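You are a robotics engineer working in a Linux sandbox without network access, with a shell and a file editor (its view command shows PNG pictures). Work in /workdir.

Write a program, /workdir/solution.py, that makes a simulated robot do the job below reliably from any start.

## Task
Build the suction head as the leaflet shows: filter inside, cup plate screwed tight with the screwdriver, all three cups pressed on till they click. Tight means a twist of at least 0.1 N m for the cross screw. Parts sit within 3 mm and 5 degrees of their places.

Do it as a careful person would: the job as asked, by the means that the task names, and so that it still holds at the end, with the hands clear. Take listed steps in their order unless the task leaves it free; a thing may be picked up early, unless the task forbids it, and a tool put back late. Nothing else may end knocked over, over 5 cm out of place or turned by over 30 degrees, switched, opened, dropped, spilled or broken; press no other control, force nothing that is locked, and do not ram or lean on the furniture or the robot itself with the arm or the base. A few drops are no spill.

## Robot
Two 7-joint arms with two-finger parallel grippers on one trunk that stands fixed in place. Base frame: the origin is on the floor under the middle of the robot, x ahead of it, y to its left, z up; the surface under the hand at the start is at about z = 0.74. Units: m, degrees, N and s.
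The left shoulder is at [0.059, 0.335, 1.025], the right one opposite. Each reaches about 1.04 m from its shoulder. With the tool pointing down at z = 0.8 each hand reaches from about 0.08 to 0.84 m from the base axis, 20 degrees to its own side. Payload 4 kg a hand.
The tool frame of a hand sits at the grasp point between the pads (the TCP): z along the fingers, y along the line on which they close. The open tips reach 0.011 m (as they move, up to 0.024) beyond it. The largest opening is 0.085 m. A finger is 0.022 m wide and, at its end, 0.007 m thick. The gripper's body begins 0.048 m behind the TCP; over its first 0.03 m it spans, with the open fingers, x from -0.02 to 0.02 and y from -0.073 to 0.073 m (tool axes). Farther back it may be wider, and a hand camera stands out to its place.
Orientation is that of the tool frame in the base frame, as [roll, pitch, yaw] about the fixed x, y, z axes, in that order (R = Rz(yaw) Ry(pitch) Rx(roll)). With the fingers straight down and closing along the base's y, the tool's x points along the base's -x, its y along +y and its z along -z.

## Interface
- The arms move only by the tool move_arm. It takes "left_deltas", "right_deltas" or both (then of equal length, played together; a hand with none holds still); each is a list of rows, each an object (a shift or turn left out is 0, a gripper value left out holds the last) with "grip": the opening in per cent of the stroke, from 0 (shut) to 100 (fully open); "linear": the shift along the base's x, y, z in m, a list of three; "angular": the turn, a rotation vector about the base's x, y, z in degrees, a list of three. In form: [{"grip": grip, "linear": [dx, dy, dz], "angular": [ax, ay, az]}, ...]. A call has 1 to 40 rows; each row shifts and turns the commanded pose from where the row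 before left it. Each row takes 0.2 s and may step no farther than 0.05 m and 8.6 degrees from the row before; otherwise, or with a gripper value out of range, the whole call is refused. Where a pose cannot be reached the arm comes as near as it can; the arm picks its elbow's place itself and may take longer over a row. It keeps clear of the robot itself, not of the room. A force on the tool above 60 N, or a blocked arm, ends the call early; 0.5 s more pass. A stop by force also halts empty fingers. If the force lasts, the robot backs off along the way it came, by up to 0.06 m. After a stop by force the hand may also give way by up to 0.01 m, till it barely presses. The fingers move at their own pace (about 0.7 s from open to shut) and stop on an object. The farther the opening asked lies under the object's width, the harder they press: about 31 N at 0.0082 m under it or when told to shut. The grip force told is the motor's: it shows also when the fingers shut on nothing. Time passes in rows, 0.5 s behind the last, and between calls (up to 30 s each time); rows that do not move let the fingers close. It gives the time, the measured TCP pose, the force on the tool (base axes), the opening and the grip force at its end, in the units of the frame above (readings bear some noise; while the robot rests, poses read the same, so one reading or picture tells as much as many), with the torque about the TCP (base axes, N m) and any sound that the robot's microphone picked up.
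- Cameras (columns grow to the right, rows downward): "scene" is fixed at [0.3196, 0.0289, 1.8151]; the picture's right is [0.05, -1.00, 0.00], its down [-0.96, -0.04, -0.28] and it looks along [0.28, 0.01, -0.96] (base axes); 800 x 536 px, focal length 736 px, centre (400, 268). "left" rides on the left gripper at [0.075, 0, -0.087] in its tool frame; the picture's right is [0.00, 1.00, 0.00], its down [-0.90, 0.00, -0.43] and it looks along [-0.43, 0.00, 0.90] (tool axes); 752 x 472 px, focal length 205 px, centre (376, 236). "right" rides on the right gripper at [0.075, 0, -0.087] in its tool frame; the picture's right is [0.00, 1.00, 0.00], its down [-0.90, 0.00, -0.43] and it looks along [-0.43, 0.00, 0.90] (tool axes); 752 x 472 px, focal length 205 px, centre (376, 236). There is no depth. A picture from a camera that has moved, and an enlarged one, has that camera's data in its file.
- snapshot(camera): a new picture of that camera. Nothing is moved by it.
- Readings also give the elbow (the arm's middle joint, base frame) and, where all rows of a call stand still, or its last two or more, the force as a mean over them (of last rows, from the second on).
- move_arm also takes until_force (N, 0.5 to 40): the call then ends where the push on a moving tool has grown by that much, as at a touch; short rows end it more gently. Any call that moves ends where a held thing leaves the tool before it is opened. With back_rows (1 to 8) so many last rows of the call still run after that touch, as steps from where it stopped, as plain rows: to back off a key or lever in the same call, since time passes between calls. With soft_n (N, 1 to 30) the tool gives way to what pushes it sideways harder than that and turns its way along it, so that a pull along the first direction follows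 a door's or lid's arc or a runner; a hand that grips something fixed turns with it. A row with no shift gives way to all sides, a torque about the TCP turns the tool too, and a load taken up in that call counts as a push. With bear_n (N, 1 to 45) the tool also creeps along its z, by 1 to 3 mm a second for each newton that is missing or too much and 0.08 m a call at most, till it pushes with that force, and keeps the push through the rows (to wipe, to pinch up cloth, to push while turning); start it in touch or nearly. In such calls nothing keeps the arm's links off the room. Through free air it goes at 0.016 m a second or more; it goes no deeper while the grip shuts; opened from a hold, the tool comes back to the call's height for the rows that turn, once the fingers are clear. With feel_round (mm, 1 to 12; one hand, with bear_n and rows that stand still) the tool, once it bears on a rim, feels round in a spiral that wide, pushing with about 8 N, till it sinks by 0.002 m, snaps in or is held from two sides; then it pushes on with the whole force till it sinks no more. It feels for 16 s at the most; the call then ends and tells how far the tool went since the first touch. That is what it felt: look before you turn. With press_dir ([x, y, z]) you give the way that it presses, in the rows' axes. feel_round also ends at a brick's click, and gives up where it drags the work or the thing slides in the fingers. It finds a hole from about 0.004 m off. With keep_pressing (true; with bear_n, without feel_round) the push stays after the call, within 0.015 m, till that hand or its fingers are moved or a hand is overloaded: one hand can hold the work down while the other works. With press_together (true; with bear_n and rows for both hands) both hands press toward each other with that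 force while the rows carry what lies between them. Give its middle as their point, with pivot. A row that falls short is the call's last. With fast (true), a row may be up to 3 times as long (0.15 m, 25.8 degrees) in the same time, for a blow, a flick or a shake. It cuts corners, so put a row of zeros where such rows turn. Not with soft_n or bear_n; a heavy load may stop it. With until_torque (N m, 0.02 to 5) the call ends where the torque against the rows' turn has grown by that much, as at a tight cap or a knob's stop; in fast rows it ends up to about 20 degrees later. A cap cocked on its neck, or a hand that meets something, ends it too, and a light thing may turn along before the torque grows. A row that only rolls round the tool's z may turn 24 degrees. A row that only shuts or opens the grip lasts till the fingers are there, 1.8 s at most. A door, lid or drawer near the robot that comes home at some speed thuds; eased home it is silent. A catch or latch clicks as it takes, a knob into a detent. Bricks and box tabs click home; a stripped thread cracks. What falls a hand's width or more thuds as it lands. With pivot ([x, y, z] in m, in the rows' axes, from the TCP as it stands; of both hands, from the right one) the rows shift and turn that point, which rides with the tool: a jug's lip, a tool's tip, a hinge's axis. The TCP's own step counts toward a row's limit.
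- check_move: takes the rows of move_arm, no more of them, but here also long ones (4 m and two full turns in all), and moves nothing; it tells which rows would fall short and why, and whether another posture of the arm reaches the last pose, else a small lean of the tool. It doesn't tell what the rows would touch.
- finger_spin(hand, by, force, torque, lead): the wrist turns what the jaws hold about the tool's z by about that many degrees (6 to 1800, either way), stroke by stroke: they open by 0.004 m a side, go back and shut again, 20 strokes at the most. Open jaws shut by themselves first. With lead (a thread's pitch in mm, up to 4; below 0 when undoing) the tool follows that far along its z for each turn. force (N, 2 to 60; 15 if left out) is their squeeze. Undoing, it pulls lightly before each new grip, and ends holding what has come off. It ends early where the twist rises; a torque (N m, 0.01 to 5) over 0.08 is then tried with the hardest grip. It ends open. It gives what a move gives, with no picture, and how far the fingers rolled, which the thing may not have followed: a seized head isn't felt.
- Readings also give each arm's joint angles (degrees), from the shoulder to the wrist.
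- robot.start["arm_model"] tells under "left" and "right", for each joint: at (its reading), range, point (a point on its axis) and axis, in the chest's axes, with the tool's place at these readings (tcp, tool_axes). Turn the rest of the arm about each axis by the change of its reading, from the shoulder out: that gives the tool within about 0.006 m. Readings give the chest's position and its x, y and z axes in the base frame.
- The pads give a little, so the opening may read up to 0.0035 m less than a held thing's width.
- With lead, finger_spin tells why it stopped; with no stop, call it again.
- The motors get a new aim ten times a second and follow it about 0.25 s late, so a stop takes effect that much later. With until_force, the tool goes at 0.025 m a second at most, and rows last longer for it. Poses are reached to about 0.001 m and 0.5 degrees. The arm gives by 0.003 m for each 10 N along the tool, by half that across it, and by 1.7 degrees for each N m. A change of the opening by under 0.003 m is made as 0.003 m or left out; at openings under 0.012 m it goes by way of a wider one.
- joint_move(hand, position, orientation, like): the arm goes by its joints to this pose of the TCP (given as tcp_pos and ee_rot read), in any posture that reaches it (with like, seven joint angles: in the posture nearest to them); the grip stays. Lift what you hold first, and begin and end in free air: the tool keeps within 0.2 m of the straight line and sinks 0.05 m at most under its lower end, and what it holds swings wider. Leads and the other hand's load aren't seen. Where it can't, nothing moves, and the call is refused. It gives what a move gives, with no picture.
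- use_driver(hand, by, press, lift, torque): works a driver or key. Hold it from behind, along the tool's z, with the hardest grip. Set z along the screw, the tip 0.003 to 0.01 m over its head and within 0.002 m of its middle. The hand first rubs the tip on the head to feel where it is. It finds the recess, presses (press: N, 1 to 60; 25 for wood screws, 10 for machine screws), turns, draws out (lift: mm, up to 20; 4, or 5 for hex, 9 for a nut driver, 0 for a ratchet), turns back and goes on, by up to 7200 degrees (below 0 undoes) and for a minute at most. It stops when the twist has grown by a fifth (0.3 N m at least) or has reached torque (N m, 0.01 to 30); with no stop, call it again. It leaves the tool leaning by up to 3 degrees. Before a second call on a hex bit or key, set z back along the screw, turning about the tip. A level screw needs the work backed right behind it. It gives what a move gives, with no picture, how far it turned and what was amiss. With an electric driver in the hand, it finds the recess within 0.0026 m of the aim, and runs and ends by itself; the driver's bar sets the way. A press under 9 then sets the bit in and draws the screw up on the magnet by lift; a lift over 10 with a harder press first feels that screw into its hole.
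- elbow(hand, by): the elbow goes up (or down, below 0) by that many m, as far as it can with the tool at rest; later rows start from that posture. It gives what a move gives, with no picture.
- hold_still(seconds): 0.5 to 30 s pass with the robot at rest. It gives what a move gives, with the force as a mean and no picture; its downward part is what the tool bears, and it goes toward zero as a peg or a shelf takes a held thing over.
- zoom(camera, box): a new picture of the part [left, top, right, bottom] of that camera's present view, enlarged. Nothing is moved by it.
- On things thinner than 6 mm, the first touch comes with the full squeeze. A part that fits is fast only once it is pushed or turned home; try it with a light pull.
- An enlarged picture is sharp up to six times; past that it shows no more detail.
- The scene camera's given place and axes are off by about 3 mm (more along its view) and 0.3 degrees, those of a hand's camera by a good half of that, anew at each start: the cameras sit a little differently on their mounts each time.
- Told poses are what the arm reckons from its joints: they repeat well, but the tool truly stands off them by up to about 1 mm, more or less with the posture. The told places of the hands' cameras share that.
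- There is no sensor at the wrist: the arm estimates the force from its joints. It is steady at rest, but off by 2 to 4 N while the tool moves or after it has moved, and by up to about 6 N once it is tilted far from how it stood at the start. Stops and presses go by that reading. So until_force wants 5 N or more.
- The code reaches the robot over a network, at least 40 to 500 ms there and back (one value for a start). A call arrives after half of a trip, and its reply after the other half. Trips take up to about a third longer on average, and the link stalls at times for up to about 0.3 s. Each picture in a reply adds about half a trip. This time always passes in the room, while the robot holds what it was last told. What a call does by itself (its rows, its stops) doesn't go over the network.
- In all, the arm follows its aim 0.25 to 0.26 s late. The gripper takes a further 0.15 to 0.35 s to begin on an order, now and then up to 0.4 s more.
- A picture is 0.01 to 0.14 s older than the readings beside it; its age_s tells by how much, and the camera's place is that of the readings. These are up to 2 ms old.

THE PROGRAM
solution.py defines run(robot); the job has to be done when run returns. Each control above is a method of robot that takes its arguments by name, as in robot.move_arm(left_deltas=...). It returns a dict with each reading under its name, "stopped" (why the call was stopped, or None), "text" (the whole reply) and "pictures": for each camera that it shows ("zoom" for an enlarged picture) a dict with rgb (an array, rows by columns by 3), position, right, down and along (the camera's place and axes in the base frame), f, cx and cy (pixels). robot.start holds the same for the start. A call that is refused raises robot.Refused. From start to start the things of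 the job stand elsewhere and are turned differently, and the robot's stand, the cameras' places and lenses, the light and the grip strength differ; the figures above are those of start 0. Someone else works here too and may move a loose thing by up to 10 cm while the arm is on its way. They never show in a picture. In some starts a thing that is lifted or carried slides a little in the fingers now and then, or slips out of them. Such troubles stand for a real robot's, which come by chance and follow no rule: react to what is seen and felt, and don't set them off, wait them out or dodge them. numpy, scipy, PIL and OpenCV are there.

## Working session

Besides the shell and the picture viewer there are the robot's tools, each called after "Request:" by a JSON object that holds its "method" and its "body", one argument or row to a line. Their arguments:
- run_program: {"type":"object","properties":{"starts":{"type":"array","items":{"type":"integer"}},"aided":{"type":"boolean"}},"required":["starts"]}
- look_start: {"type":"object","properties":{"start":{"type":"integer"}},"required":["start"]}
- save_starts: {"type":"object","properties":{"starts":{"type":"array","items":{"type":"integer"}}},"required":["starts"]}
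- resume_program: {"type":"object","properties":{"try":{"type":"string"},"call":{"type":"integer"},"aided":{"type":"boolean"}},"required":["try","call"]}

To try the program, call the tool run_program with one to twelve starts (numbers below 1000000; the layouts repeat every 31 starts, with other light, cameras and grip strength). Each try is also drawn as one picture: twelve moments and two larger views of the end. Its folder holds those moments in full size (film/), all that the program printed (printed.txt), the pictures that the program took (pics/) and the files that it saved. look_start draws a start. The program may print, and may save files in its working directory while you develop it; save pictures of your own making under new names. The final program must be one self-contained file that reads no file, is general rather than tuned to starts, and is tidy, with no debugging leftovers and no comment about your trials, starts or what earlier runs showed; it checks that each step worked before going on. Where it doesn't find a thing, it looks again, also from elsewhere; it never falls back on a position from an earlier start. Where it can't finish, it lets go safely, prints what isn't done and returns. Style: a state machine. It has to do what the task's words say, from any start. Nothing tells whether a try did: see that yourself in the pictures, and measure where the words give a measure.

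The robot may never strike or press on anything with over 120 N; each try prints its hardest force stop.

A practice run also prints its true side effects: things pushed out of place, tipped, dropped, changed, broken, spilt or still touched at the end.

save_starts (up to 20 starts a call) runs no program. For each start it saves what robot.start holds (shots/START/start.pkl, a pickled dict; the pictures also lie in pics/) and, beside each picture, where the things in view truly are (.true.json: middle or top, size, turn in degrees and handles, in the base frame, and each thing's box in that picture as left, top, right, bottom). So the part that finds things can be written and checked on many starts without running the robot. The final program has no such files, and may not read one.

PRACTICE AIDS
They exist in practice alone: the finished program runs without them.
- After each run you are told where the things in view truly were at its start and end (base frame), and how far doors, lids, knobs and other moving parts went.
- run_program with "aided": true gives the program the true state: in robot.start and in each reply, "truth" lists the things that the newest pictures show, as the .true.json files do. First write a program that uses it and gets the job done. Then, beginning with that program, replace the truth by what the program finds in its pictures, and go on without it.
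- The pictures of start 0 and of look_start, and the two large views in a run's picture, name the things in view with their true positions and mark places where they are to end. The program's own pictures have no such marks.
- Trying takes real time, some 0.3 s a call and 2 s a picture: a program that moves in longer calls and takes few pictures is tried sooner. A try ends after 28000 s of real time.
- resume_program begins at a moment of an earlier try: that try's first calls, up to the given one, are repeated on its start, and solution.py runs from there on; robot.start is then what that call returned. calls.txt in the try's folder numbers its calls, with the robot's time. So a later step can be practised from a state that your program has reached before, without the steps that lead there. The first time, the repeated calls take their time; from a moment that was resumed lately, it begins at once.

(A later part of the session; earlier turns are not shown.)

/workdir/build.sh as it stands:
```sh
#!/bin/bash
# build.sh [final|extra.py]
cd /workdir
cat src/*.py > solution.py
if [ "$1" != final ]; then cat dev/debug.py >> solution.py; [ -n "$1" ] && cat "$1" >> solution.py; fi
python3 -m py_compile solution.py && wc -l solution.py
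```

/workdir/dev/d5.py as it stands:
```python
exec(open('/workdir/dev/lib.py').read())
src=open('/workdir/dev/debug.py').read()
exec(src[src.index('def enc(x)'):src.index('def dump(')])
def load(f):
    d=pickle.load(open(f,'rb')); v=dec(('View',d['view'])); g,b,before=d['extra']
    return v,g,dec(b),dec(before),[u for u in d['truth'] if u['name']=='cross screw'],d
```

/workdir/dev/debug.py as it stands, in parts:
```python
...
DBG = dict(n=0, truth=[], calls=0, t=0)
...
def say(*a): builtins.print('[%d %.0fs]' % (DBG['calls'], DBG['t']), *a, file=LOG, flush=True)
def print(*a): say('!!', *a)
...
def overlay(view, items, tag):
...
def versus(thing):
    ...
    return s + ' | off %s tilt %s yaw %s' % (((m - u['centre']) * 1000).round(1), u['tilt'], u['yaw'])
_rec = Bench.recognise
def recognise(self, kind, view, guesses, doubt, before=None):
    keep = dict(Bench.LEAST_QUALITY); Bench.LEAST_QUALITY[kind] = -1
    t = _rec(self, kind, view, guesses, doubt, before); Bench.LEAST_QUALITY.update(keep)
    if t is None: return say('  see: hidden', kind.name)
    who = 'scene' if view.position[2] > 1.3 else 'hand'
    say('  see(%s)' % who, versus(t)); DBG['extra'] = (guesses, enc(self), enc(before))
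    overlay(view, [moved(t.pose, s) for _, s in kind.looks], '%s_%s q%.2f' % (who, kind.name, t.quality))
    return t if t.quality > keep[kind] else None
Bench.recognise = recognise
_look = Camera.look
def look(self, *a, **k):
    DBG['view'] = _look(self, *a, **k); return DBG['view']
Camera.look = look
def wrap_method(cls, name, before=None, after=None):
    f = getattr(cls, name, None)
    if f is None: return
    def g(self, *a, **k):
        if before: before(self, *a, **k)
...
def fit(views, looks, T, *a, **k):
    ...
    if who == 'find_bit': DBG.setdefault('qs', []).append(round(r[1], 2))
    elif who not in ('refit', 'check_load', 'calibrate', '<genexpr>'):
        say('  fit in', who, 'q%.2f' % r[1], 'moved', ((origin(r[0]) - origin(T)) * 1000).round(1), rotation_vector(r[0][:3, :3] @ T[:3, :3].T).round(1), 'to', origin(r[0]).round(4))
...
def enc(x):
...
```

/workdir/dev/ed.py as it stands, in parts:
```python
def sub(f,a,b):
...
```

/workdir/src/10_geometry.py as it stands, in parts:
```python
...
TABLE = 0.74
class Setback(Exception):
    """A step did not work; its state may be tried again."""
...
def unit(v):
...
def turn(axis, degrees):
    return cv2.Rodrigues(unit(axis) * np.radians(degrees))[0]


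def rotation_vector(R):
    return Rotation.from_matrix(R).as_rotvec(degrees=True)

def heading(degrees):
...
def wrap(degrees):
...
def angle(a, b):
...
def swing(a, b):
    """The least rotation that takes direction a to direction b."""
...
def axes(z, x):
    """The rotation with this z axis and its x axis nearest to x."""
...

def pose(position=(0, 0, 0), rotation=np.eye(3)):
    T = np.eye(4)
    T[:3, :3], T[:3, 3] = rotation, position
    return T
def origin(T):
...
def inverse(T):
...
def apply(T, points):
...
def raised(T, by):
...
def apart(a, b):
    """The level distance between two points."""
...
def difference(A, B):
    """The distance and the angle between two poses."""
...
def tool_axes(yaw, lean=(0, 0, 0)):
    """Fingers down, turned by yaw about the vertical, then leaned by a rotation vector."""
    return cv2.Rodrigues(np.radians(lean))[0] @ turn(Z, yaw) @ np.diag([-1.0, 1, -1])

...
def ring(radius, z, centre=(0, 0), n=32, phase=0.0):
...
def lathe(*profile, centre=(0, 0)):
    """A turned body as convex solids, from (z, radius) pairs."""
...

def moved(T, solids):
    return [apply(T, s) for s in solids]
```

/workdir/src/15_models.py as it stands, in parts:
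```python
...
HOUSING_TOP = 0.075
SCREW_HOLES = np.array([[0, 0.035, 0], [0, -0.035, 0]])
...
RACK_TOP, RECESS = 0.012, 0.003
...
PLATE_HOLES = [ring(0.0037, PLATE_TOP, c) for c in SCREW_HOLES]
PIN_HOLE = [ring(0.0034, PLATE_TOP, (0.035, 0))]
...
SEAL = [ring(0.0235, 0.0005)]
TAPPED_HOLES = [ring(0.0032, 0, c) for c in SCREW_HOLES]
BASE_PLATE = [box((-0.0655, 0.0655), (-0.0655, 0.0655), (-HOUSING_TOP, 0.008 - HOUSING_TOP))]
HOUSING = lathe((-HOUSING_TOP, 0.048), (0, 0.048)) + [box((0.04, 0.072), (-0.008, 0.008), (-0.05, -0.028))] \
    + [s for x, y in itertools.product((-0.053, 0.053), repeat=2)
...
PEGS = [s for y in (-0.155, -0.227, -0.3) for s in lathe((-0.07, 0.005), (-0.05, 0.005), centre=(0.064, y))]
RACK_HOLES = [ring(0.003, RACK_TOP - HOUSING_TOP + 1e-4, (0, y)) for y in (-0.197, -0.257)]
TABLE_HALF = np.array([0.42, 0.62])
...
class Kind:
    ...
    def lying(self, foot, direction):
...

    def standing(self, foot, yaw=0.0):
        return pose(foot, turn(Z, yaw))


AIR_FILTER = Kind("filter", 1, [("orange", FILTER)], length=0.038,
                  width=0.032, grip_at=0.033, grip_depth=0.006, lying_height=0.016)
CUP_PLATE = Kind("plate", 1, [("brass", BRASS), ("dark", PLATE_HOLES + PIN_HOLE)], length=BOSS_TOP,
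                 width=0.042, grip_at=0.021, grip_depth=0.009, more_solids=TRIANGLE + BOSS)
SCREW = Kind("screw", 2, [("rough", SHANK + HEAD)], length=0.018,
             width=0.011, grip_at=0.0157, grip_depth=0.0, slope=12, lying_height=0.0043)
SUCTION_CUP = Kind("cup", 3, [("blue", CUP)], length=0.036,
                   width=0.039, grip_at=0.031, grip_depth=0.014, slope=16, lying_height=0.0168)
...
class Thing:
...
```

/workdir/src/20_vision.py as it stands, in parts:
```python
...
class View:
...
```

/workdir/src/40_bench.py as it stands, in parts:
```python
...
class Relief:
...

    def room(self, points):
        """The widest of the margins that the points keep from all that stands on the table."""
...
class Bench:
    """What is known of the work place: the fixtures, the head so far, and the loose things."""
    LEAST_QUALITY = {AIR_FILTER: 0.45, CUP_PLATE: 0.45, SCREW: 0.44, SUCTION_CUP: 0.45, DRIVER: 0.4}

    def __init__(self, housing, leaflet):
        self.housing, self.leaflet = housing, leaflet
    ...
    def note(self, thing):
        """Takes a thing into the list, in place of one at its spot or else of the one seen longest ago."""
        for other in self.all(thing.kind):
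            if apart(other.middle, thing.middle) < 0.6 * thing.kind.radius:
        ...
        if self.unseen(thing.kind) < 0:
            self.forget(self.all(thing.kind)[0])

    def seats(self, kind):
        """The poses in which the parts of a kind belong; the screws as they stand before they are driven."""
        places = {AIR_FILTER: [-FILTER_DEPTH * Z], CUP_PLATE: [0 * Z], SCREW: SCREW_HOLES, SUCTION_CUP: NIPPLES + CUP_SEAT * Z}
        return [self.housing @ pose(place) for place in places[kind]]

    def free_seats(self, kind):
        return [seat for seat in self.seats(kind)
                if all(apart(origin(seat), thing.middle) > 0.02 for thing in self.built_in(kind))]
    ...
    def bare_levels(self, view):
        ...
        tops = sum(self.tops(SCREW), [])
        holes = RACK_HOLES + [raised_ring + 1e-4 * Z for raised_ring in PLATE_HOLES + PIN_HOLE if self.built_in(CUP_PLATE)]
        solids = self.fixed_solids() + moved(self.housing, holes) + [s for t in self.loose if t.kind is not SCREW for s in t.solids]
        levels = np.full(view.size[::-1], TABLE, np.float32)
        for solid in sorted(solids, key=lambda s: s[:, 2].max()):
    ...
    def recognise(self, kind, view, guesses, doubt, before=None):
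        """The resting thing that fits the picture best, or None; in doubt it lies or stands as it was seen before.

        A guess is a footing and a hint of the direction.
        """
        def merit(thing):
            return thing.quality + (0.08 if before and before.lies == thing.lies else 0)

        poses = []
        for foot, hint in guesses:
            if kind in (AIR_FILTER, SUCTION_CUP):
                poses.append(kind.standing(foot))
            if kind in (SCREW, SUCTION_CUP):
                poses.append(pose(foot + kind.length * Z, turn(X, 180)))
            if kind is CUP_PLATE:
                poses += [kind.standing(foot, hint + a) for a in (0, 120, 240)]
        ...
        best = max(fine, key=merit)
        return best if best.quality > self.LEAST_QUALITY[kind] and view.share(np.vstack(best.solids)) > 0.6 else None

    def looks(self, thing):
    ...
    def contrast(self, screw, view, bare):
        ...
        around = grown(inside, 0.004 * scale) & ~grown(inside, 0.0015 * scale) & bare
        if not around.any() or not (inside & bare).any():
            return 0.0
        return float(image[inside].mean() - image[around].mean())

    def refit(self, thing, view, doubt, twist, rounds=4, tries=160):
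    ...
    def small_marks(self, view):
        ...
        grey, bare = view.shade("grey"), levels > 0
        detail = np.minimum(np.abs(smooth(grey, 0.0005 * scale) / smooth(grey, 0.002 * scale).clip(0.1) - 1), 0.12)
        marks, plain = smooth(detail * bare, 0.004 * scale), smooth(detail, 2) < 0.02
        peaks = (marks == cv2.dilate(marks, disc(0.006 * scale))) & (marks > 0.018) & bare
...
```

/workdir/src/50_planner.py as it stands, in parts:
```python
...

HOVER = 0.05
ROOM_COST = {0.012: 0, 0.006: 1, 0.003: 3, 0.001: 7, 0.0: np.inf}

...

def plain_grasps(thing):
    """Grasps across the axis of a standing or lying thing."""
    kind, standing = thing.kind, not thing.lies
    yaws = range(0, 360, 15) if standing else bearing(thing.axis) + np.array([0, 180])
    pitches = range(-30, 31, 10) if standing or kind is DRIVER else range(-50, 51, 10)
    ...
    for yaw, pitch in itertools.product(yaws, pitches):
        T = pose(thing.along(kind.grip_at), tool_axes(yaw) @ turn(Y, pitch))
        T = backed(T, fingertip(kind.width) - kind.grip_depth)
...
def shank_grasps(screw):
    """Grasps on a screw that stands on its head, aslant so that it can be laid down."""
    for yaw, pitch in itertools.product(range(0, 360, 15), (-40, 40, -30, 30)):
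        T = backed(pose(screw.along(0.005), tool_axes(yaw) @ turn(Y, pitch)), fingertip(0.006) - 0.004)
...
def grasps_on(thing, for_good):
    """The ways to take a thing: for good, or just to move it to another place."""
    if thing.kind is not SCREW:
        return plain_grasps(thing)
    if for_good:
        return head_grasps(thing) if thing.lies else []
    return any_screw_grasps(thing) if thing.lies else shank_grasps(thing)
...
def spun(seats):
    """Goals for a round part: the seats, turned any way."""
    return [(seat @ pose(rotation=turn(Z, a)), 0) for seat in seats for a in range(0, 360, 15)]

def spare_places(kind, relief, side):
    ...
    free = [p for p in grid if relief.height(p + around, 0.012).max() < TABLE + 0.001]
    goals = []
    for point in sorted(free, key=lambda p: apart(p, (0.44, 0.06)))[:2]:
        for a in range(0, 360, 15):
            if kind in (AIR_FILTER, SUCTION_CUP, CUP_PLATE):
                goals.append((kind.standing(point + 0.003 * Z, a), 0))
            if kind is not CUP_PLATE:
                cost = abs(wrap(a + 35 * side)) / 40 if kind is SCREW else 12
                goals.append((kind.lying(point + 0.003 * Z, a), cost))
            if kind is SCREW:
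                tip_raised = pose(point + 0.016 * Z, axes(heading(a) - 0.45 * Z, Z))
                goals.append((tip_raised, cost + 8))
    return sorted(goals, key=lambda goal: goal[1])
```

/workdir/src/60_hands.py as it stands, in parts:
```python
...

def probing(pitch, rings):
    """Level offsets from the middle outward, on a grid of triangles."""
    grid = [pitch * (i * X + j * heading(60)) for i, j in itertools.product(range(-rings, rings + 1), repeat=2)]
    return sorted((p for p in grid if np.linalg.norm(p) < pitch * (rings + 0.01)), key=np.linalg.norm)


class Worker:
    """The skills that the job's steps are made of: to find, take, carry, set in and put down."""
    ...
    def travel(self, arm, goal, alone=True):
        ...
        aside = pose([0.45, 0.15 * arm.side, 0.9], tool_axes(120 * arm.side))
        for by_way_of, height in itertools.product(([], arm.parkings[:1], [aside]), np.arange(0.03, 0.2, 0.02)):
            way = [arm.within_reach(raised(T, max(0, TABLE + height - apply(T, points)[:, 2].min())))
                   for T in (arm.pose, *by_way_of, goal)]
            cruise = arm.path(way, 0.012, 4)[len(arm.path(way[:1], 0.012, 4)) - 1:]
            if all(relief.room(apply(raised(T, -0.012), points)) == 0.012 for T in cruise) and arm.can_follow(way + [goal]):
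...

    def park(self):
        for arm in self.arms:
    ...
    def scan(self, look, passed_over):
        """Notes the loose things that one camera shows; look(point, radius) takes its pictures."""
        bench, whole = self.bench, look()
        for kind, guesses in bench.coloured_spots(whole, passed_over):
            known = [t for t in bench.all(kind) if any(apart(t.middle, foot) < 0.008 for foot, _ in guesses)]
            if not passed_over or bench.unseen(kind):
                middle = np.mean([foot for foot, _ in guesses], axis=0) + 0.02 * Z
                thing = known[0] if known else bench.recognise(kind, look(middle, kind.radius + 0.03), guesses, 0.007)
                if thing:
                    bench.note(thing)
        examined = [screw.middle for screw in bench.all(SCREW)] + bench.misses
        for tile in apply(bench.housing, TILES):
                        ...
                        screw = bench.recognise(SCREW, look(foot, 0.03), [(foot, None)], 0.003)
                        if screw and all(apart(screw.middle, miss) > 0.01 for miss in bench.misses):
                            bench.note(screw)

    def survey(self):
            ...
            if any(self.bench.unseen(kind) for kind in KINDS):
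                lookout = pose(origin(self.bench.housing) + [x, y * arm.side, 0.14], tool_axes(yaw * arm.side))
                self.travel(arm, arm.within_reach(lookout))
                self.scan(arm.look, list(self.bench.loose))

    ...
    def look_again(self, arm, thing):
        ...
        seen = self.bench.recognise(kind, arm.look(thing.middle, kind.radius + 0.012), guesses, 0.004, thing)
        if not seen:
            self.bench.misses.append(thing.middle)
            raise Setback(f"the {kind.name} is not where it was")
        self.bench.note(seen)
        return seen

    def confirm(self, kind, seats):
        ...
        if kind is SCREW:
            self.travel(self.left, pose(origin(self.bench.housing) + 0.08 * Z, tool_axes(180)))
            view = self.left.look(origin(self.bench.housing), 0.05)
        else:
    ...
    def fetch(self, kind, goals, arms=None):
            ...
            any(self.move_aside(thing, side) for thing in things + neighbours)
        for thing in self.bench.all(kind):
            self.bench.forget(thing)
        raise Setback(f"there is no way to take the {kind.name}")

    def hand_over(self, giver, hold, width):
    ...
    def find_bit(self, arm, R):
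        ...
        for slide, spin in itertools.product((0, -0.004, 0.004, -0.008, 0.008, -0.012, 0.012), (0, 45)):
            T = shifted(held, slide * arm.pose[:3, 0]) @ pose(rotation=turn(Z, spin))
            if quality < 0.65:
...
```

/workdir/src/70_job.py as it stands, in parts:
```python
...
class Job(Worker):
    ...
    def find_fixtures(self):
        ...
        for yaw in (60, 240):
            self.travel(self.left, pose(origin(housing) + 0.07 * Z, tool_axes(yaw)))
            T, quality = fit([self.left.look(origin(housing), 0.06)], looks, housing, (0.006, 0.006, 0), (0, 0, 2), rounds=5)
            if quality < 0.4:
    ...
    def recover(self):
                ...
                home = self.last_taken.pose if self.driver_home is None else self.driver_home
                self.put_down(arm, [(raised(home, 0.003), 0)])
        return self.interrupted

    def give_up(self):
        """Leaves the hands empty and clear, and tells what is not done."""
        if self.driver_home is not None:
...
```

View /workdir/v/a.png

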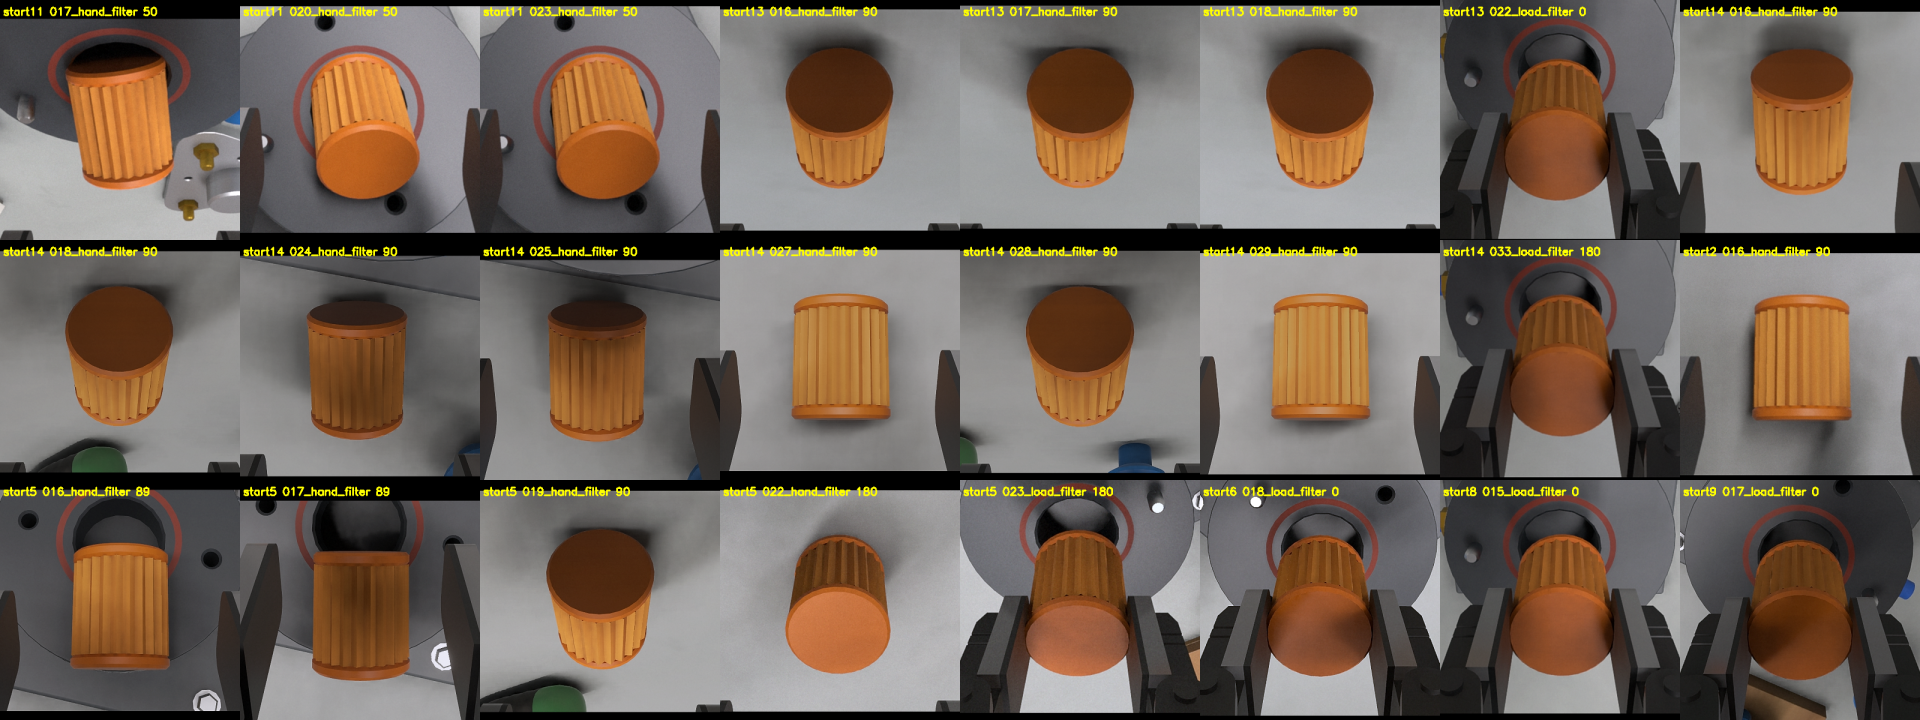

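```bash
cd /workdir && cp -r src src_030 && cat dev/ed.py && cat > /tmp/e1.py <<'P'
exec(open('/workdir/dev/ed.py').read())
# geometry
sub('10', '''def moved(T, solids):
    return [apply(T, s) for s in solids]
''', '''def moved(T, solids):
    return [apply(T, s) for s in solids]


def probing(pitch, rings):
    """Level offsets from the middle outward, on a grid of triangles."""
    grid = [pitch * (i * X + j * heading(60)) for i, j in itertools.product(range(-rings, rings + 1), repeat=2)]
    return sorted((p for p in grid if np.linalg.norm(p) < pitch * (rings + 0.01)), key=np.linalg.norm)
''')
sub('60', '''def probing(pitch, rings):
    """Level offsets from the middle outward, on a grid of triangles."""
    grid = [pitch * (i * X + j * heading(60)) for i, j in itertools.product(range(-rings, rings + 1), repeat=2)]
    return sorted((p for p in grid if np.linalg.norm(p) < pitch * (rings + 0.01)), key=np.linalg.norm)


''', '')
sub('10', '''def rotation_vector(R):''', '''def rotation(vector):
    return cv2.Rodrigues(np.radians(vector))[0]


def rotation_vector(R):''')
sub('10', 'return cv2.Rodrigues(unit(axis) * np.radians(degrees))[0]', 'return rotation(unit(axis) * degrees)')
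sub('10', 'return cv2.Rodrigues(np.radians(lean))[0] @ turn(Z, yaw)', 'return rotation(lean) @ turn(Z, yaw)')
sub('10', '''def pose(position=(0, 0, 0), rotation=np.eye(3)):
    T = np.eye(4)
    T[:3, :3], T[:3, 3] = rotation, position''', '''def pose(position=(0, 0, 0), R=np.eye(3)):
    T = np.eye(4)
    T[:3, :3], T[:3, 3] = R, position''')
sub('50', 'pose(rotation=turn(Z, a))', 'pose(R=turn(Z, a))')
sub('60', 'pose(rotation=turn(Z, spin))', 'pose(R=turn(Z, spin))')
# models
sub('15', 'grip_at=0.0157, grip_depth=0.0,', 'grip_at=0.0157, grip_depth=0.002,')
sub('15', '''    def standing(self, foot, yaw=0.0):
        return pose(foot, turn(Z, yaw))
''', '''    def standing(self, foot, yaw=0.0):
        return pose(foot, turn(Z, yaw))

    def upended(self, foot, yaw=0.0):
        return pose(foot + self.length * Z, turn(Z, yaw) @ turn(X, 180))
''')
sub('15', '''TAPPED_HOLES = [ring(0.0032, 0, c) for c in SCREW_HOLES]
''', '''TAPPED_HOLES = [ring(0.0032, 0, c) for c in SCREW_HOLES]
PIN = lathe((0, 0.003), (0.008, 0.003), centre=(0.035, 0))
''')
# bench
sub('40', '''    def room(self, points):''', '''    def lift(self, points, clearance):
        """How far the points have to rise to clear all that stands near them."""
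        return float((self.height(points, self.MARGINS[-1]) + clearance - points[:, 2]).max())

    def room(self, points):''')
sub('40', '''    LEAST_QUALITY = {AIR_FILTER: 0.45, CUP_PLATE: 0.45, SCREW: 0.44, SUCTION_CUP: 0.45, DRIVER: 0.4}
''', '''    LEAST_QUALITY = {AIR_FILTER: 0.45, CUP_PLATE: 0.45, SCREW: 0.44, SUCTION_CUP: 0.45, DRIVER: 0.4}
    SURE_QUALITY = {AIR_FILTER: 0.62, CUP_PLATE: 0.62, SCREW: 0.44, SUCTION_CUP: 0.62, DRIVER: 0.45}
''')
sub('40', '''        """Takes a thing into the list, in place of one at its spot or else of the one seen longest ago."""
        for other''', '''        """Lists a thing that fits its picture, in place of one at its spot or else of the one seen longest ago."""
        if thing.quality < self.LEAST_QUALITY[thing.kind]:
            return False
        for other''')
sub('40', '''            self.forget(self.all(thing.kind)[0])
''', '''            self.forget(self.all(thing.kind)[0])
        return True

    def may_lean(self, thing):
        """Whether a thing that was fitted as resting level may in truth lean on something."""
        on_head = thing.kind is not SCREW and thing.floor > TABLE + 2 * RACK_TOP
        wanted = thing in self.loose or self.unseen(thing.kind)
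        return wanted and thing.quality > 0.3 and (on_head or thing.quality < self.SURE_QUALITY[thing.kind])
''')
sub('40', '''        holes = RACK_HOLES + [raised_ring + 1e-4 * Z for raised_ring in PLATE_HOLES + PIN_HOLE if self.built_in(CUP_PLATE)]
        solids = self.fixed_solids() + moved(self.housing, holes) + [s for t in self.loose if t.kind is not SCREW for s in t.solids]
''', '''        details = RACK_HOLES + (PLATE_HOLES + PIN_HOLE if self.built_in(CUP_PLATE) else TAPPED_HOLES + SEAL + PIN)
        solids = self.fixed_solids() + moved(raised(self.housing, 1e-4), details) \\
            + [s for thing in self.loose if thing.kind is not SCREW for s in thing.solids]
''')
sub('15', 'RACK_HOLES = [ring(0.003, RACK_TOP - HOUSING_TOP + 1e-4, (0, y))', 'RACK_HOLES = [ring(0.003, RACK_TOP - HOUSING_TOP, (0, y))')
sub('40', '''        """The resting thing that fits the picture best, or None; in doubt it lies or stands as it was seen before.

        A guess is a footing and a hint of the direction.
        """
        def merit(thing):
            return thing.quality + (0.08 if before and before.lies == thing.lies else 0)

        poses = []
        for foot, hint in guesses:
            if kind in (AIR_FILTER, SUCTION_CUP):
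                poses.append(kind.standing(foot))
            if kind in (SCREW, SUCTION_CUP):
                poses.append(pose(foot + kind.length * Z, turn(X, 180)))
''', '''        """The resting thing that fits the picture best; in doubt it lies or stands as it was seen before.

        A guess is a footing and a hint of the direction.
        """
        def merit(thing):
            return thing.quality + (0.08 if before and before.lies == thing.lies else 0)

        poses = [before.pose] if before else []
        for foot, hint in guesses:
            if kind in (AIR_FILTER, SCREW, SUCTION_CUP):
                poses.append(kind.standing(foot))
            if kind in (SCREW, SUCTION_CUP):
                poses.append(kind.upended(foot))
''')
sub('40', '''        return best if best.quality > self.LEAST_QUALITY[kind] and view.share(np.vstack(best.solids)) > 0.6 else None
''', '''        return best if view.share(np.vstack(best.solids)) > 0.6 else Thing(kind, best.pose, 0.0)

    def recognise_leaning(self, level, views):
        """The thing, tilted any way, that fits pictures from several sides best; level is how it seemed to rest."""
        kind, to_middle = level.kind, pose(level.kind.length / 2 * Z)
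        looks = [(name, moved(inverse(to_middle), solids)) for name, solids in self.looks(level)]
        spins = {CUP_PLATE: (0, 120, 240)}.get(kind, (0,))
        tilts = {CUP_PLATE: probing(20, 2), DRIVER: probing(12, 2), AIR_FILTER: probing(30, 3)}.get(kind, probing(36, 5))
        R, doubt = level.pose[:3, :3] if kind in (CUP_PLATE, DRIVER) else np.eye(3), min(kind.radius / 4, 0.007)
        leeway = np.array([[doubt] * 3, [0.4 * np.linalg.norm(tilts[1])] * 3])
        starts = [pose(level.middle + 2 * doubt * k * Z, rotation(tilt) @ R @ turn(Z, spin))
                  for tilt, spin, k in itertools.product(tilts, spins, (-1, 0, 1))]
        rough = sorted((fit(views, looks, T, *leeway, rounds=2, tries=64) for T in starts), key=lambda r: -r[1])
        T, quality = max((fit(views, looks, T, *leeway / 2, rounds=5) for T, _ in rough[:8]), key=lambda r: r[1])
        return Thing(kind, T @ inverse(to_middle), quality)
''')
sub('40', '''        if not around.any() or not (inside & bare).any():
            return 0.0
        return float(image[inside].mean() - image[around].mean())
''', '''        if not around.any() or not inside.any():
            return 0.0
        return float(image[inside].mean() - image[around].mean()) * min(1.0, bare[inside].mean() / 0.6)
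''')
sub('40', '''        detail = np.minimum(np.abs(smooth(grey, 0.0005 * scale) / smooth(grey, 0.002 * scale).clip(0.1) - 1), 0.12)
''', '''        ground = smooth(grey * bare, 0.002 * scale) / smooth(bare, 0.002 * scale).clip(0.01)
        detail = np.minimum(np.abs(smooth(grey, 0.0005 * scale) / ground.clip(0.1) - 1), 0.12)
''')
# planner
sub('50', '''def plain_grasps(thing):
    """Grasps across the axis of a standing or lying thing."""
    kind, standing = thing.kind, not thing.lies
''', '''def flight(arm, goals, relief, least):
    """Waypoints through the goals that clear the bench and keep the least height over the table; a load stays low."""
    poses, points = [arm.pose] + arm.path(goals, 0.008, 3), arm.points()
    lifts = np.array([max(relief.lift(p, 0.016), TABLE + least - p[:, 2].min()) for p in (apply(T, points) for T in poses)])
    level = np.array([origin(T)[2] for T in poses])
    heights = level + (lifts if arm.load else np.maximum(lifts, 0))
    heights[[0, -1]] = np.maximum(heights, level)[[0, -1]]
    way = np.cumsum([0] + [apart(origin(a), origin(b)) + difference(a, b)[1] / 1000 for a, b in zip(poses, poses[1:])])
    heights = (heights - CLIMB * np.abs(way[:, None] - way)).max(axis=1)
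    heights = np.minimum(np.maximum.accumulate(heights), np.maximum.accumulate(heights[::-1])[::-1])
    corners = cv2.approxPolyDP(np.float32([way, heights]).T.copy(), 0.003, False)[:, 0, 0]
    kept = sorted({0, *np.abs(way - corners[:, None]).argmin(axis=1), len(poses) - 1})
    return [arm.within_reach(raised(poses[i], heights[i] - level[i])) for i in kept]


def plain_grasps(thing):
    """Grasps across the axis of a standing or lying thing."""
    kind, standing = thing.kind, not thing.lies
    spot = thing.middle if kind is AIR_FILTER and thing.lies else thing.along(kind.grip_at)
    tilt = swing(Z, thing.axis * np.sign(thing.axis[2])) if standing else np.eye(3)
''')
sub('50', 'T = pose(thing.along(kind.grip_at), tool_axes(yaw) @ turn(Y, pitch))', 'T = pose(spot, tilt @ tool_axes(yaw) @ turn(Y, pitch))')
sub('50', 'HOVER = 0.05\n', 'HOVER, CLIMB = 0.05, 1.5\n')
sub('50', '(-40, 40, -30, 30)):', 'range(-40, 41, 10)):')
sub('50', '''    if thing.kind is not SCREW:
        return plain_grasps(thing)
    if for_good:
''', '''    if thing.kind is AIR_FILTER and for_good and not thing.upright:
        return []
    if thing.kind is not SCREW or thing.upright:
        return plain_grasps(thing)
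    if for_good:
''')
sub('50', '''    goals = []
    for point in sorted(free, key=lambda p: apart(p, (0.44, 0.06)))[:2]:
        for a in range(0, 360, 15):
            if kind in (AIR_FILTER, SUCTION_CUP, CUP_PLATE):
                goals.append((kind.standing(point + 0.003 * Z, a), 0))
            if kind is not CUP_PLATE:
                cost = abs(wrap(a + 35 * side)) / 40 if kind is SCREW else 12
                goals.append((kind.lying(point + 0.003 * Z, a), cost))
            if kind is SCREW:
                tip_raised = pose(point + 0.016 * Z, axes(heading(a) - 0.45 * Z, Z))
                goals.append((tip_raised, cost + 8))
''', '''    goals = []
    for point, a in itertools.product(sorted(free, key=lambda p: apart(p, (0.44, 0.06)))[:2], range(0, 360, 15)):
        foot = point + 0.003 * Z
        if kind is SCREW:
            cost, tip_raised = abs(wrap(a + 35 * side)) / 40, pose(point + 0.016 * Z, axes(heading(a) - 0.45 * Z, Z))
            goals += [(kind.lying(foot, a), cost), (tip_raised, cost + 8), (kind.standing(foot, a), 14), (kind.upended(foot, a), 22)]
        else:
            goals.append((kind.standing(foot, a), 0))
        if kind is AIR_FILTER:
            goals.append((kind.upended(foot, a), 0))
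        if kind in (AIR_FILTER, SUCTION_CUP):
            goals.append((kind.lying(foot, a), 12 + abs(wrap(a - 180)) / 40))
''')
# hands
sub('60', '''        for by_way_of, height in itertools.product(([], arm.parkings[:1], [aside]), np.arange(0.03, 0.2, 0.02)):
            way = [arm.within_reach(raised(T, max(0, TABLE + height - apply(T, points)[:, 2].min())))
                   for T in (arm.pose, *by_way_of, goal)]
''', '''        for by_way_of, least in itertools.product(([], arm.parkings[:1], [aside]), (0.03, 0.07, 0.12, 0.18)):
            way = flight(arm, [*by_way_of, goal], relief, least)
''')
sub('60', '''    def park(self):''', '''    def hover(self, arm, point, yaw):
        """Takes a hand to a point for a look downward, or as much higher as the bench asks."""
        T = pose(point, tool_axes(yaw))
        self.travel(arm, arm.within_reach(raised(T, max(0, self.bench.relief().lift(apply(T, arm.points()), 0.015)))))

    def park(self):''')
sub('60', '''        bench, whole = self.bench, look()
        for kind, guesses in bench.coloured_spots(whole, passed_over):
            known = [t for t in bench.all(kind) if any(apart(t.middle, foot) < 0.008 for foot, _ in guesses)]
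            if not passed_over or bench.unseen(kind):
                middle = np.mean([foot for foot, _ in guesses], axis=0) + 0.02 * Z
                thing = known[0] if known else bench.recognise(kind, look(middle, kind.radius + 0.03), guesses, 0.007)
                if thing:
                    bench.note(thing)
''', '''        bench, whole, new = self.bench, look(), []
        for kind, guesses in bench.coloured_spots(whole, passed_over):
            known = [t for t in bench.all(kind) if any(apart(t.middle, foot) < 0.008 for foot, _ in guesses)]
            if known:
                bench.note(known[0])
            elif not passed_over or bench.unseen(kind):
                middle = np.mean([foot for foot, _ in guesses], axis=0) + 0.02 * Z
                new.append(bench.recognise(kind, look(middle, kind.radius + 0.03), guesses, 0.007))
                bench.note(new[-1])
''')
sub('60', '''                        if screw and all(apart(screw.middle, miss) > 0.01 for miss in bench.misses):
                            bench.note(screw)
''', '''                        if all(apart(screw.middle, miss) > 0.01 for miss in bench.misses):
                            new.append(screw)
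                            bench.note(screw)
        for thing in sorted(new, key=lambda thing: -thing.quality):
            if bench.may_lean(thing):
                self.inspect(thing)

    def inspect(self, thing):
        """Looks at a thing from three sides, and notes it as it truly sits."""
        arm, over = min(self.arms, key=lambda arm: apart(arm.shoulder, thing.middle)), thing.middle + 0.08 * Z
        arm.grip(STROKE)
        views = []
        for side in (-100, 0, 100):
            self.hover(arm, over, arm.posture(pose(over, tool_axes(0)))[3] + side)
            views.append(arm.look(thing.middle, thing.kind.radius + 0.025))
        leaning = self.bench.recognise_leaning(thing, views)
        if leaning.quality > Bench.LEAST_QUALITY[thing.kind]:
            self.bench.forget(thing)
            self.bench.note(leaning)
''')
sub('60', '''                lookout = pose(origin(self.bench.housing) + [x, y * arm.side, 0.14], tool_axes(yaw * arm.side))
                self.travel(arm, arm.within_reach(lookout))
''', '''                self.hover(arm, origin(self.bench.housing) + [x, y * arm.side, 0.14], yaw * arm.side)
''')
sub('60', '''        if not seen:
            self.bench.misses.append(thing.middle)
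            raise Setback(f"the {kind.name} is not where it was")
        self.bench.note(seen)
''', '''        if not self.bench.note(seen):
            self.bench.misses.append(thing.middle)
            raise Setback(f"the {kind.name} is not where it was")
''')
sub('60', '''            self.travel(self.left, pose(origin(self.bench.housing) + 0.08 * Z, tool_axes(180)))
''', '''            self.hover(self.left, origin(self.bench.housing) + 0.08 * Z, 180)
''')
sub('70', '''            self.travel(self.left, pose(origin(housing) + 0.07 * Z, tool_axes(yaw)))
''', '''            self.hover(self.left, origin(housing) + 0.07 * Z, yaw)
''')
sub('60', '''        for thing in self.bench.all(kind):
            self.bench.forget(thing)
''', '''        for thing in self.bench.all(kind):
            self.bench.forget(thing)
            self.bench.misses.append(thing.middle)
''')
sub('70', '''                self.put_down(arm, [(raised(home, 0.003), 0)])
''', '''                self.put_down(arm, [(raised(home, 0.003), 0)])
            if self.bench and not arm.load and not arm.can_follow([raised(arm.pose, 0.01), arm.parking]):
                arm.lift(max(0.01, origin(arm.parking)[2] + HOVER - origin(arm.pose)[2]))
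                arm.unwind()
''')
P
python3 /tmp/e1.py && python3 - <<'P'
import re
s=open('/workdir/dev/debug.py').read()
a=s.index('_rec = Bench.recognise'); b=s.index('_look = Camera.look')
s=s[:a]+'''_rec = Bench.recognise
def recognise(self, kind, view, guesses, doubt, before=None):
    t = _rec(self, kind, view, guesses, doubt, before)
    who = 'scene' if view.position[2] > 1.3 else 'hand'
    say('  see(%s)' % who, versus(t)); DBG['extra'] = (guesses, enc(self), enc(before))
    overlay(view, [moved(t.pose, s) for _, s in kind.looks], '%s_%s q%.2f' % (who, kind.name, t.quality))
    return t
Bench.recognise = recognise
_lean = Bench.recognise_leaning
def recognise_leaning(self, level, views):
    t0 = time.process_time(); t = _lean(self, level, views)
    say('  !! lean', versus(t), 'cpu %.0f' % (time.process_time() - t0))
    for v in views:
        DBG['extra'] = (enc(level), enc(self), enc(t))
        overlay(v, [moved(t.pose, s) for _, s in t.kind.looks], 'lean_%s q%.2f' % (t.kind.name, t.quality))
    return t
Bench.recognise_leaning = recognise_leaning
'''+s[b:]
s=s.replace("('refit', 'check_load', 'calibrate', '<genexpr>')","('refit', 'check_load', 'calibrate', '<genexpr>', 'recognise_leaning')")
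open('/workdir/dev/debug.py','w').write(s)
P
./build.sh; grep -n "def small_marks" -A18 src/40_bench.py
```

```text
def sub(f,a,b):
    import glob
    f=glob.glob('/workdir/src/%s*'%f)[0] if f[0].isdigit() else f
    s=open(f).read(); assert s.count(a)==1,(f,s.count(a),a); open(f,'w').write(s.replace(a,b))
1974 solution.py
250:    def small_marks(self, view):
251-        """The footings of what may be a screw in an enlarged picture, the strongest mark first."""
252-        scale, levels = view.scale(view.at_height((view.size - 1) / 2, TABLE)), self.bare_levels(view)
253-        grey, bare = view.shade("grey"), levels > 0
254-        ground = smooth(grey * bare, 0.002 * scale) / smooth(bare, 0.002 * scale).clip(0.01)
255-        detail = np.minimum(np.abs(smooth(grey, 0.0005 * scale) / ground.clip(0.1) - 1), 0.12)
256-        marks, plain = smooth(detail * bare, 0.004 * scale), smooth(detail, 2) < 0.02
257-        peaks = (marks == cv2.dilate(marks, disc(0.006 * scale))) & (marks > 0.018) & bare
258-        found = []
259-        for v, u in sorted(np.argwhere(peaks), key=lambda peak: -marks[peak[0], peak[1]]):
260-            foot = view.at_height((u, v), levels[v, u] + 0.004) - 0.004 * Z
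261-            around = foot + ring(0.019, 0, n=24)
262-            if self.on_table(foot) and view.shows(around).all():
263-                us, vs = view.project(around).round().astype(int).T
264-                if (plain & bare)[vs, us].sum() >= max(4, 0.7 * bare[vs, us].sum()):
265-                    found.append(foot)
266-        return found
```

```bash
cd /workdir && cat > /tmp/a.py <<'P'
exec(open('/workdir/dev/d5.py').read())
seen=set()
for f in sorted(glob.glob('/workdir/runs/030_start*/dbg/*_screw.pkl')):
    if 'load' in f: continue
    v,g,b,before,tr,d=load(f)
    key=(f.split('/')[3],'hand' in f[-20:],tuple((g[0][0]*200).round()))
    if key in seen: continue
    seen.add(key)
    t=b.recognise(SCREW,v,g,0.003 if 'scene' in f else 0.004,before)
    u=min(tr,key=lambda u:np.linalg.norm(np.array(u['centre'])-t.middle)) if tr else None
    off=(t.middle-u['centre'])*1000 if u else np.ones(3)*99
    ok=np.linalg.norm(off[:2])<7
    print('GOOD' if ok else 'bad ',f[18:-10].replace('/dbg/',' '),d['tag'][-4:],'-> %.2f'%t.quality,'z %.3f tilt %.0f'%(t.middle[2],angle(t.axis,Z)),(off.round(1),u['tilt']) if ok else '')
P
time python3 /tmp/a.py | sort | cut -c1-130
```

```text
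GOOD start11 013_scene 0.53 -> 0.53 z 0.744 tilt 78 (array([ 0.3, -0.1,  0.3]), 78)
GOOD start13 036_scene 0.59 -> 0.59 z 0.744 tilt 78 (array([-0. , -0.9,  0.3]), 78)
GOOD start13 052_scene 0.62 -> 0.62 z 0.744 tilt 78 (array([ 1.3, -0.7,  0.3]), 78)
GOOD start13 053_hand 0.60 -> 0.60 z 0.744 tilt 78 (array([ 1.1, -0.3,  0.3]), 78)
GOOD start13 056_scene 0.58 -> 0.61 z 0.854 tilt 0 (array([0.6, 0.7, 0. ]), 0)
GOOD start13 057_hand 0.62 -> 0.62 z 0.744 tilt 78 (array([-1.2,  0.3,  0.3]), 78)
GOOD start13 060_scene 0.52 -> 0.53 z 0.749 tilt 0 (array([-1.8,  0.3,  0. ]), 180)
GOOD start2 012_scene 0.52 -> 0.52 z 0.744 tilt 78 (array([2. , 0.6, 0.3]), 78)
GOOD start6 033_scene 0.51 -> 0.51 z 0.744 tilt 78 (array([ 0.5, -2.2,  0.3]), 78)
GOOD start6 041_hand 0.65 -> 0.65 z 0.744 tilt 78 (array([-0.2,  0.2,  0.3]), 78)
GOOD start6 046_hand 0.58 -> 0.58 z 0.744 tilt 78 (array([ 0.1, -0. ,  0.3]), 78)
GOOD start6 047_hand 0.59 -> 0.59 z 0.744 tilt 78 (array([1. , 1.1, 0.3]), 78)
GOOD start6 048_scene 0.54 -> 0.54 z 0.744 tilt 78 (array([ 1.6, -1.2,  0.3]), 78)
GOOD start6 049_hand 0.52 -> 0.52 z 0.744 tilt 78 (array([1.5, 0.9, 0.3]), 78)
GOOD start6 055_scene 0.60 -> 0.53 z 0.827 tilt 78 (array([-2. ,  1.7,  3.3]), 20)
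GOOD start6 056_hand 0.49 -> 0.43 z 0.827 tilt 78 (array([-1.7,  0. ,  3.3]), 20)
GOOD start6 058_hand 0.60 -> 0.60 z 0.744 tilt 78 (array([-0.6,  5.9, -4.7]), 0)
GOOD start6 059_hand 0.47 -> 0.60 z 0.749 tilt 0 (array([ 1.1, -0.3,  0. ]), 0)
GOOD start6 075_scene 0.54 -> 0.54 z 0.744 tilt 78 (array([ 2.5, -3. , -4.7]), 180)
GOOD start8 012_scene 0.60 -> 0.60 z 0.744 tilt 78 (array([ 1.9, -0.9,  0.3]), 78)
GOOD start8 025_hand 0.63 -> 0.63 z 0.744 tilt 78 (array([0.1, 0.2, 0.3]), 78)
GOOD start8 041_hand 0.62 -> 0.62 z 0.744 tilt 78 (array([ 0.1, -2. ,  0.3]), 78)
GOOD start8 044_scene 0.56 -> 0.56 z 0.744 tilt 78 (array([-1.2, -0.7,  0.3]), 78)
GOOD start8 045_hand 0.53 -> 0.53 z 0.744 tilt 78 (array([-0.6, -0.7,  0.3]), 78)
GOOD start9 011_scene 0.58 -> 0.58 z 0.744 tilt 78 (array([-0.2, -0. ,  0.3]), 78)
GOOD start9 025_hand 0.57 -> 0.57 z 0.744 tilt 78 (array([-0.6,  0.5,  0.3]), 78)
GOOD start9 028_scene 0.57 -> 0.57 z 0.744 tilt 78 (array([0. , 0.3, 0.3]), 78)
GOOD start9 029_hand 0.60 -> 0.60 z 0.744 tilt 78 (array([1.1, 0.9, 0.3]), 78)
bad  start11 011_scene 0.43 -> 0.35 z 0.752 tilt 78 
bad  start11 012_scene 0.60 -> 0.37 z 0.824 tilt 0 
bad  start13 011_scene 0.56 -> 0.36 z 0.824 tilt 180 
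bad  start13 012_scene 0.53 -> 0.33 z 0.819 tilt 78 
bad  start13 037_scene 0.50 -> 0.35 z 0.849 tilt 78 
bad  start13 038_hand 0.38 -> 0.28 z 0.849 tilt 78 
bad  start13 041_scene 0.48 -> 0.32 z 0.849 tilt 78 
bad  start13 042_hand 0.36 -> 0.29 z 0.849 tilt 78 
bad  start13 045_scene 0.50 -> 0.36 z 0.849 tilt 78 
bad  start13 046_scene 0.50 -> 0.34 z 0.849 tilt 78 
bad  start13 047_hand 0.35 -> 0.26 z 0.849 tilt 78 
bad  start13 050_scene 0.50 -> 0.36 z 0.849 tilt 78 
bad  start13 051_scene 0.44 -> 0.42 z 0.744 tilt 78 
bad  start14 011_scene 0.64 -> 0.40 z 0.824 tilt 180 
bad  start14 012_scene 0.66 -> 0.42 z 0.824 tilt 0 
bad  start2 011_scene 0.57 -> 0.34 z 0.824 tilt 0 
bad  start5 011_scene 0.61 -> 0.36 z 0.824 tilt 0 
bad  start5 012_scene 0.60 -> 0.36 z 0.824 tilt 0 
bad  start5 041_scene 0.46 -> 0.35 z 0.849 tilt 78 
bad  start5 042_scene 0.54 -> 0.54 z 0.744 tilt 78 
bad  start5 043_hand 0.36 -> 0.29 z 0.849 tilt 78 
bad  start5 047_scene 0.47 -> 0.35 z 0.849 tilt 78 
bad  start5 048_scene 0.38 -> 0.36 z 0.744 tilt 78 
bad  start5 049_scene 0.40 -> 0.39 z 0.744 tilt 78 
bad  start5 050_scene 0.56 -> 0.56 z 0.744 tilt 78 
bad  start5 051_hand 0.47 -> 0.47 z 0.744 tilt 78 
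bad  start5 057_hand 0.57 -> 0.57 z 0.744 tilt 78 
bad  start6 011_scene 0.44 -> 0.28 z 0.752 tilt 78 
bad  start6 012_scene 0.27 -> 0.27 z 0.744 tilt 78 
bad  start6 013_scene 0.45 -> 0.27 z 0.752 tilt 78 
bad  start6 021_hand 0.37 -> 0.27 z 0.744 tilt 78 
bad  start6 022_scene 0.41 -> 0.33 z 0.819 tilt 78 
bad  start6 024_scene 0.45 -> 0.27 z 0.752 tilt 78 
bad  start6 025_scene 0.51 -> 0.51 z 0.744 tilt 78 
bad  start6 026_hand 0.40 -> 0.26 z 0.744 tilt 78 
bad  start6 030_scene 0.34 -> 0.25 z 0.824 tilt 180 
bad  start6 031_scene 0.10 -> 0.14 z 0.824 tilt 0 
bad  start6 032_scene 0.08 -> 0.08 z 0.819 tilt 78 
bad  start6 053_scene 0.26 -> 0.26 z 0.744 tilt 78 
bad  start6 054_scene 0.43 -> 0.25 z 0.752 tilt 78 
bad  start8 011_scene 0.44 -> 0.34 z 0.824 tilt 180 
bad  start8 013_scene 0.48 -> 0.37 z 0.752 tilt 78 
bad  start8 018_hand 0.33 -> 0.22 z 0.744 tilt 78 
bad  start8 019_scene 0.45 -> 0.34 z 0.824 tilt 180 
bad  start8 032_scene 0.48 -> 0.32 z 0.849 tilt 78 
bad  start8 033_hand 0.42 -> 0.27 z 0.849 tilt 78 
bad  start8 036_scene 0.48 -> 0.34 z 0.849 tilt 78 
bad  start8 039_scene 0.44 -> 0.34 z 0.752 tilt 78 
bad  start8 040_scene 0.54 -> 0.54 z 0.749 tilt 0 
bad  start9 012_scene 0.55 -> 0.36 z 0.824 tilt 0 
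bad  start9 036_scene 0.52 -> 0.31 z 0.752 tilt 78 
bad  start9 039_scene 0.53 -> 0.35 z 0.849 tilt 78 
bad  start9 040_hand 0.35 -> 0.26 z 0.849 tilt 78 
bad  start9 049_scene 0.45 -> 0.38 z 0.752 tilt 78 
real	0m47.989s
user	0m44.303s
sys	0m0.377s
```

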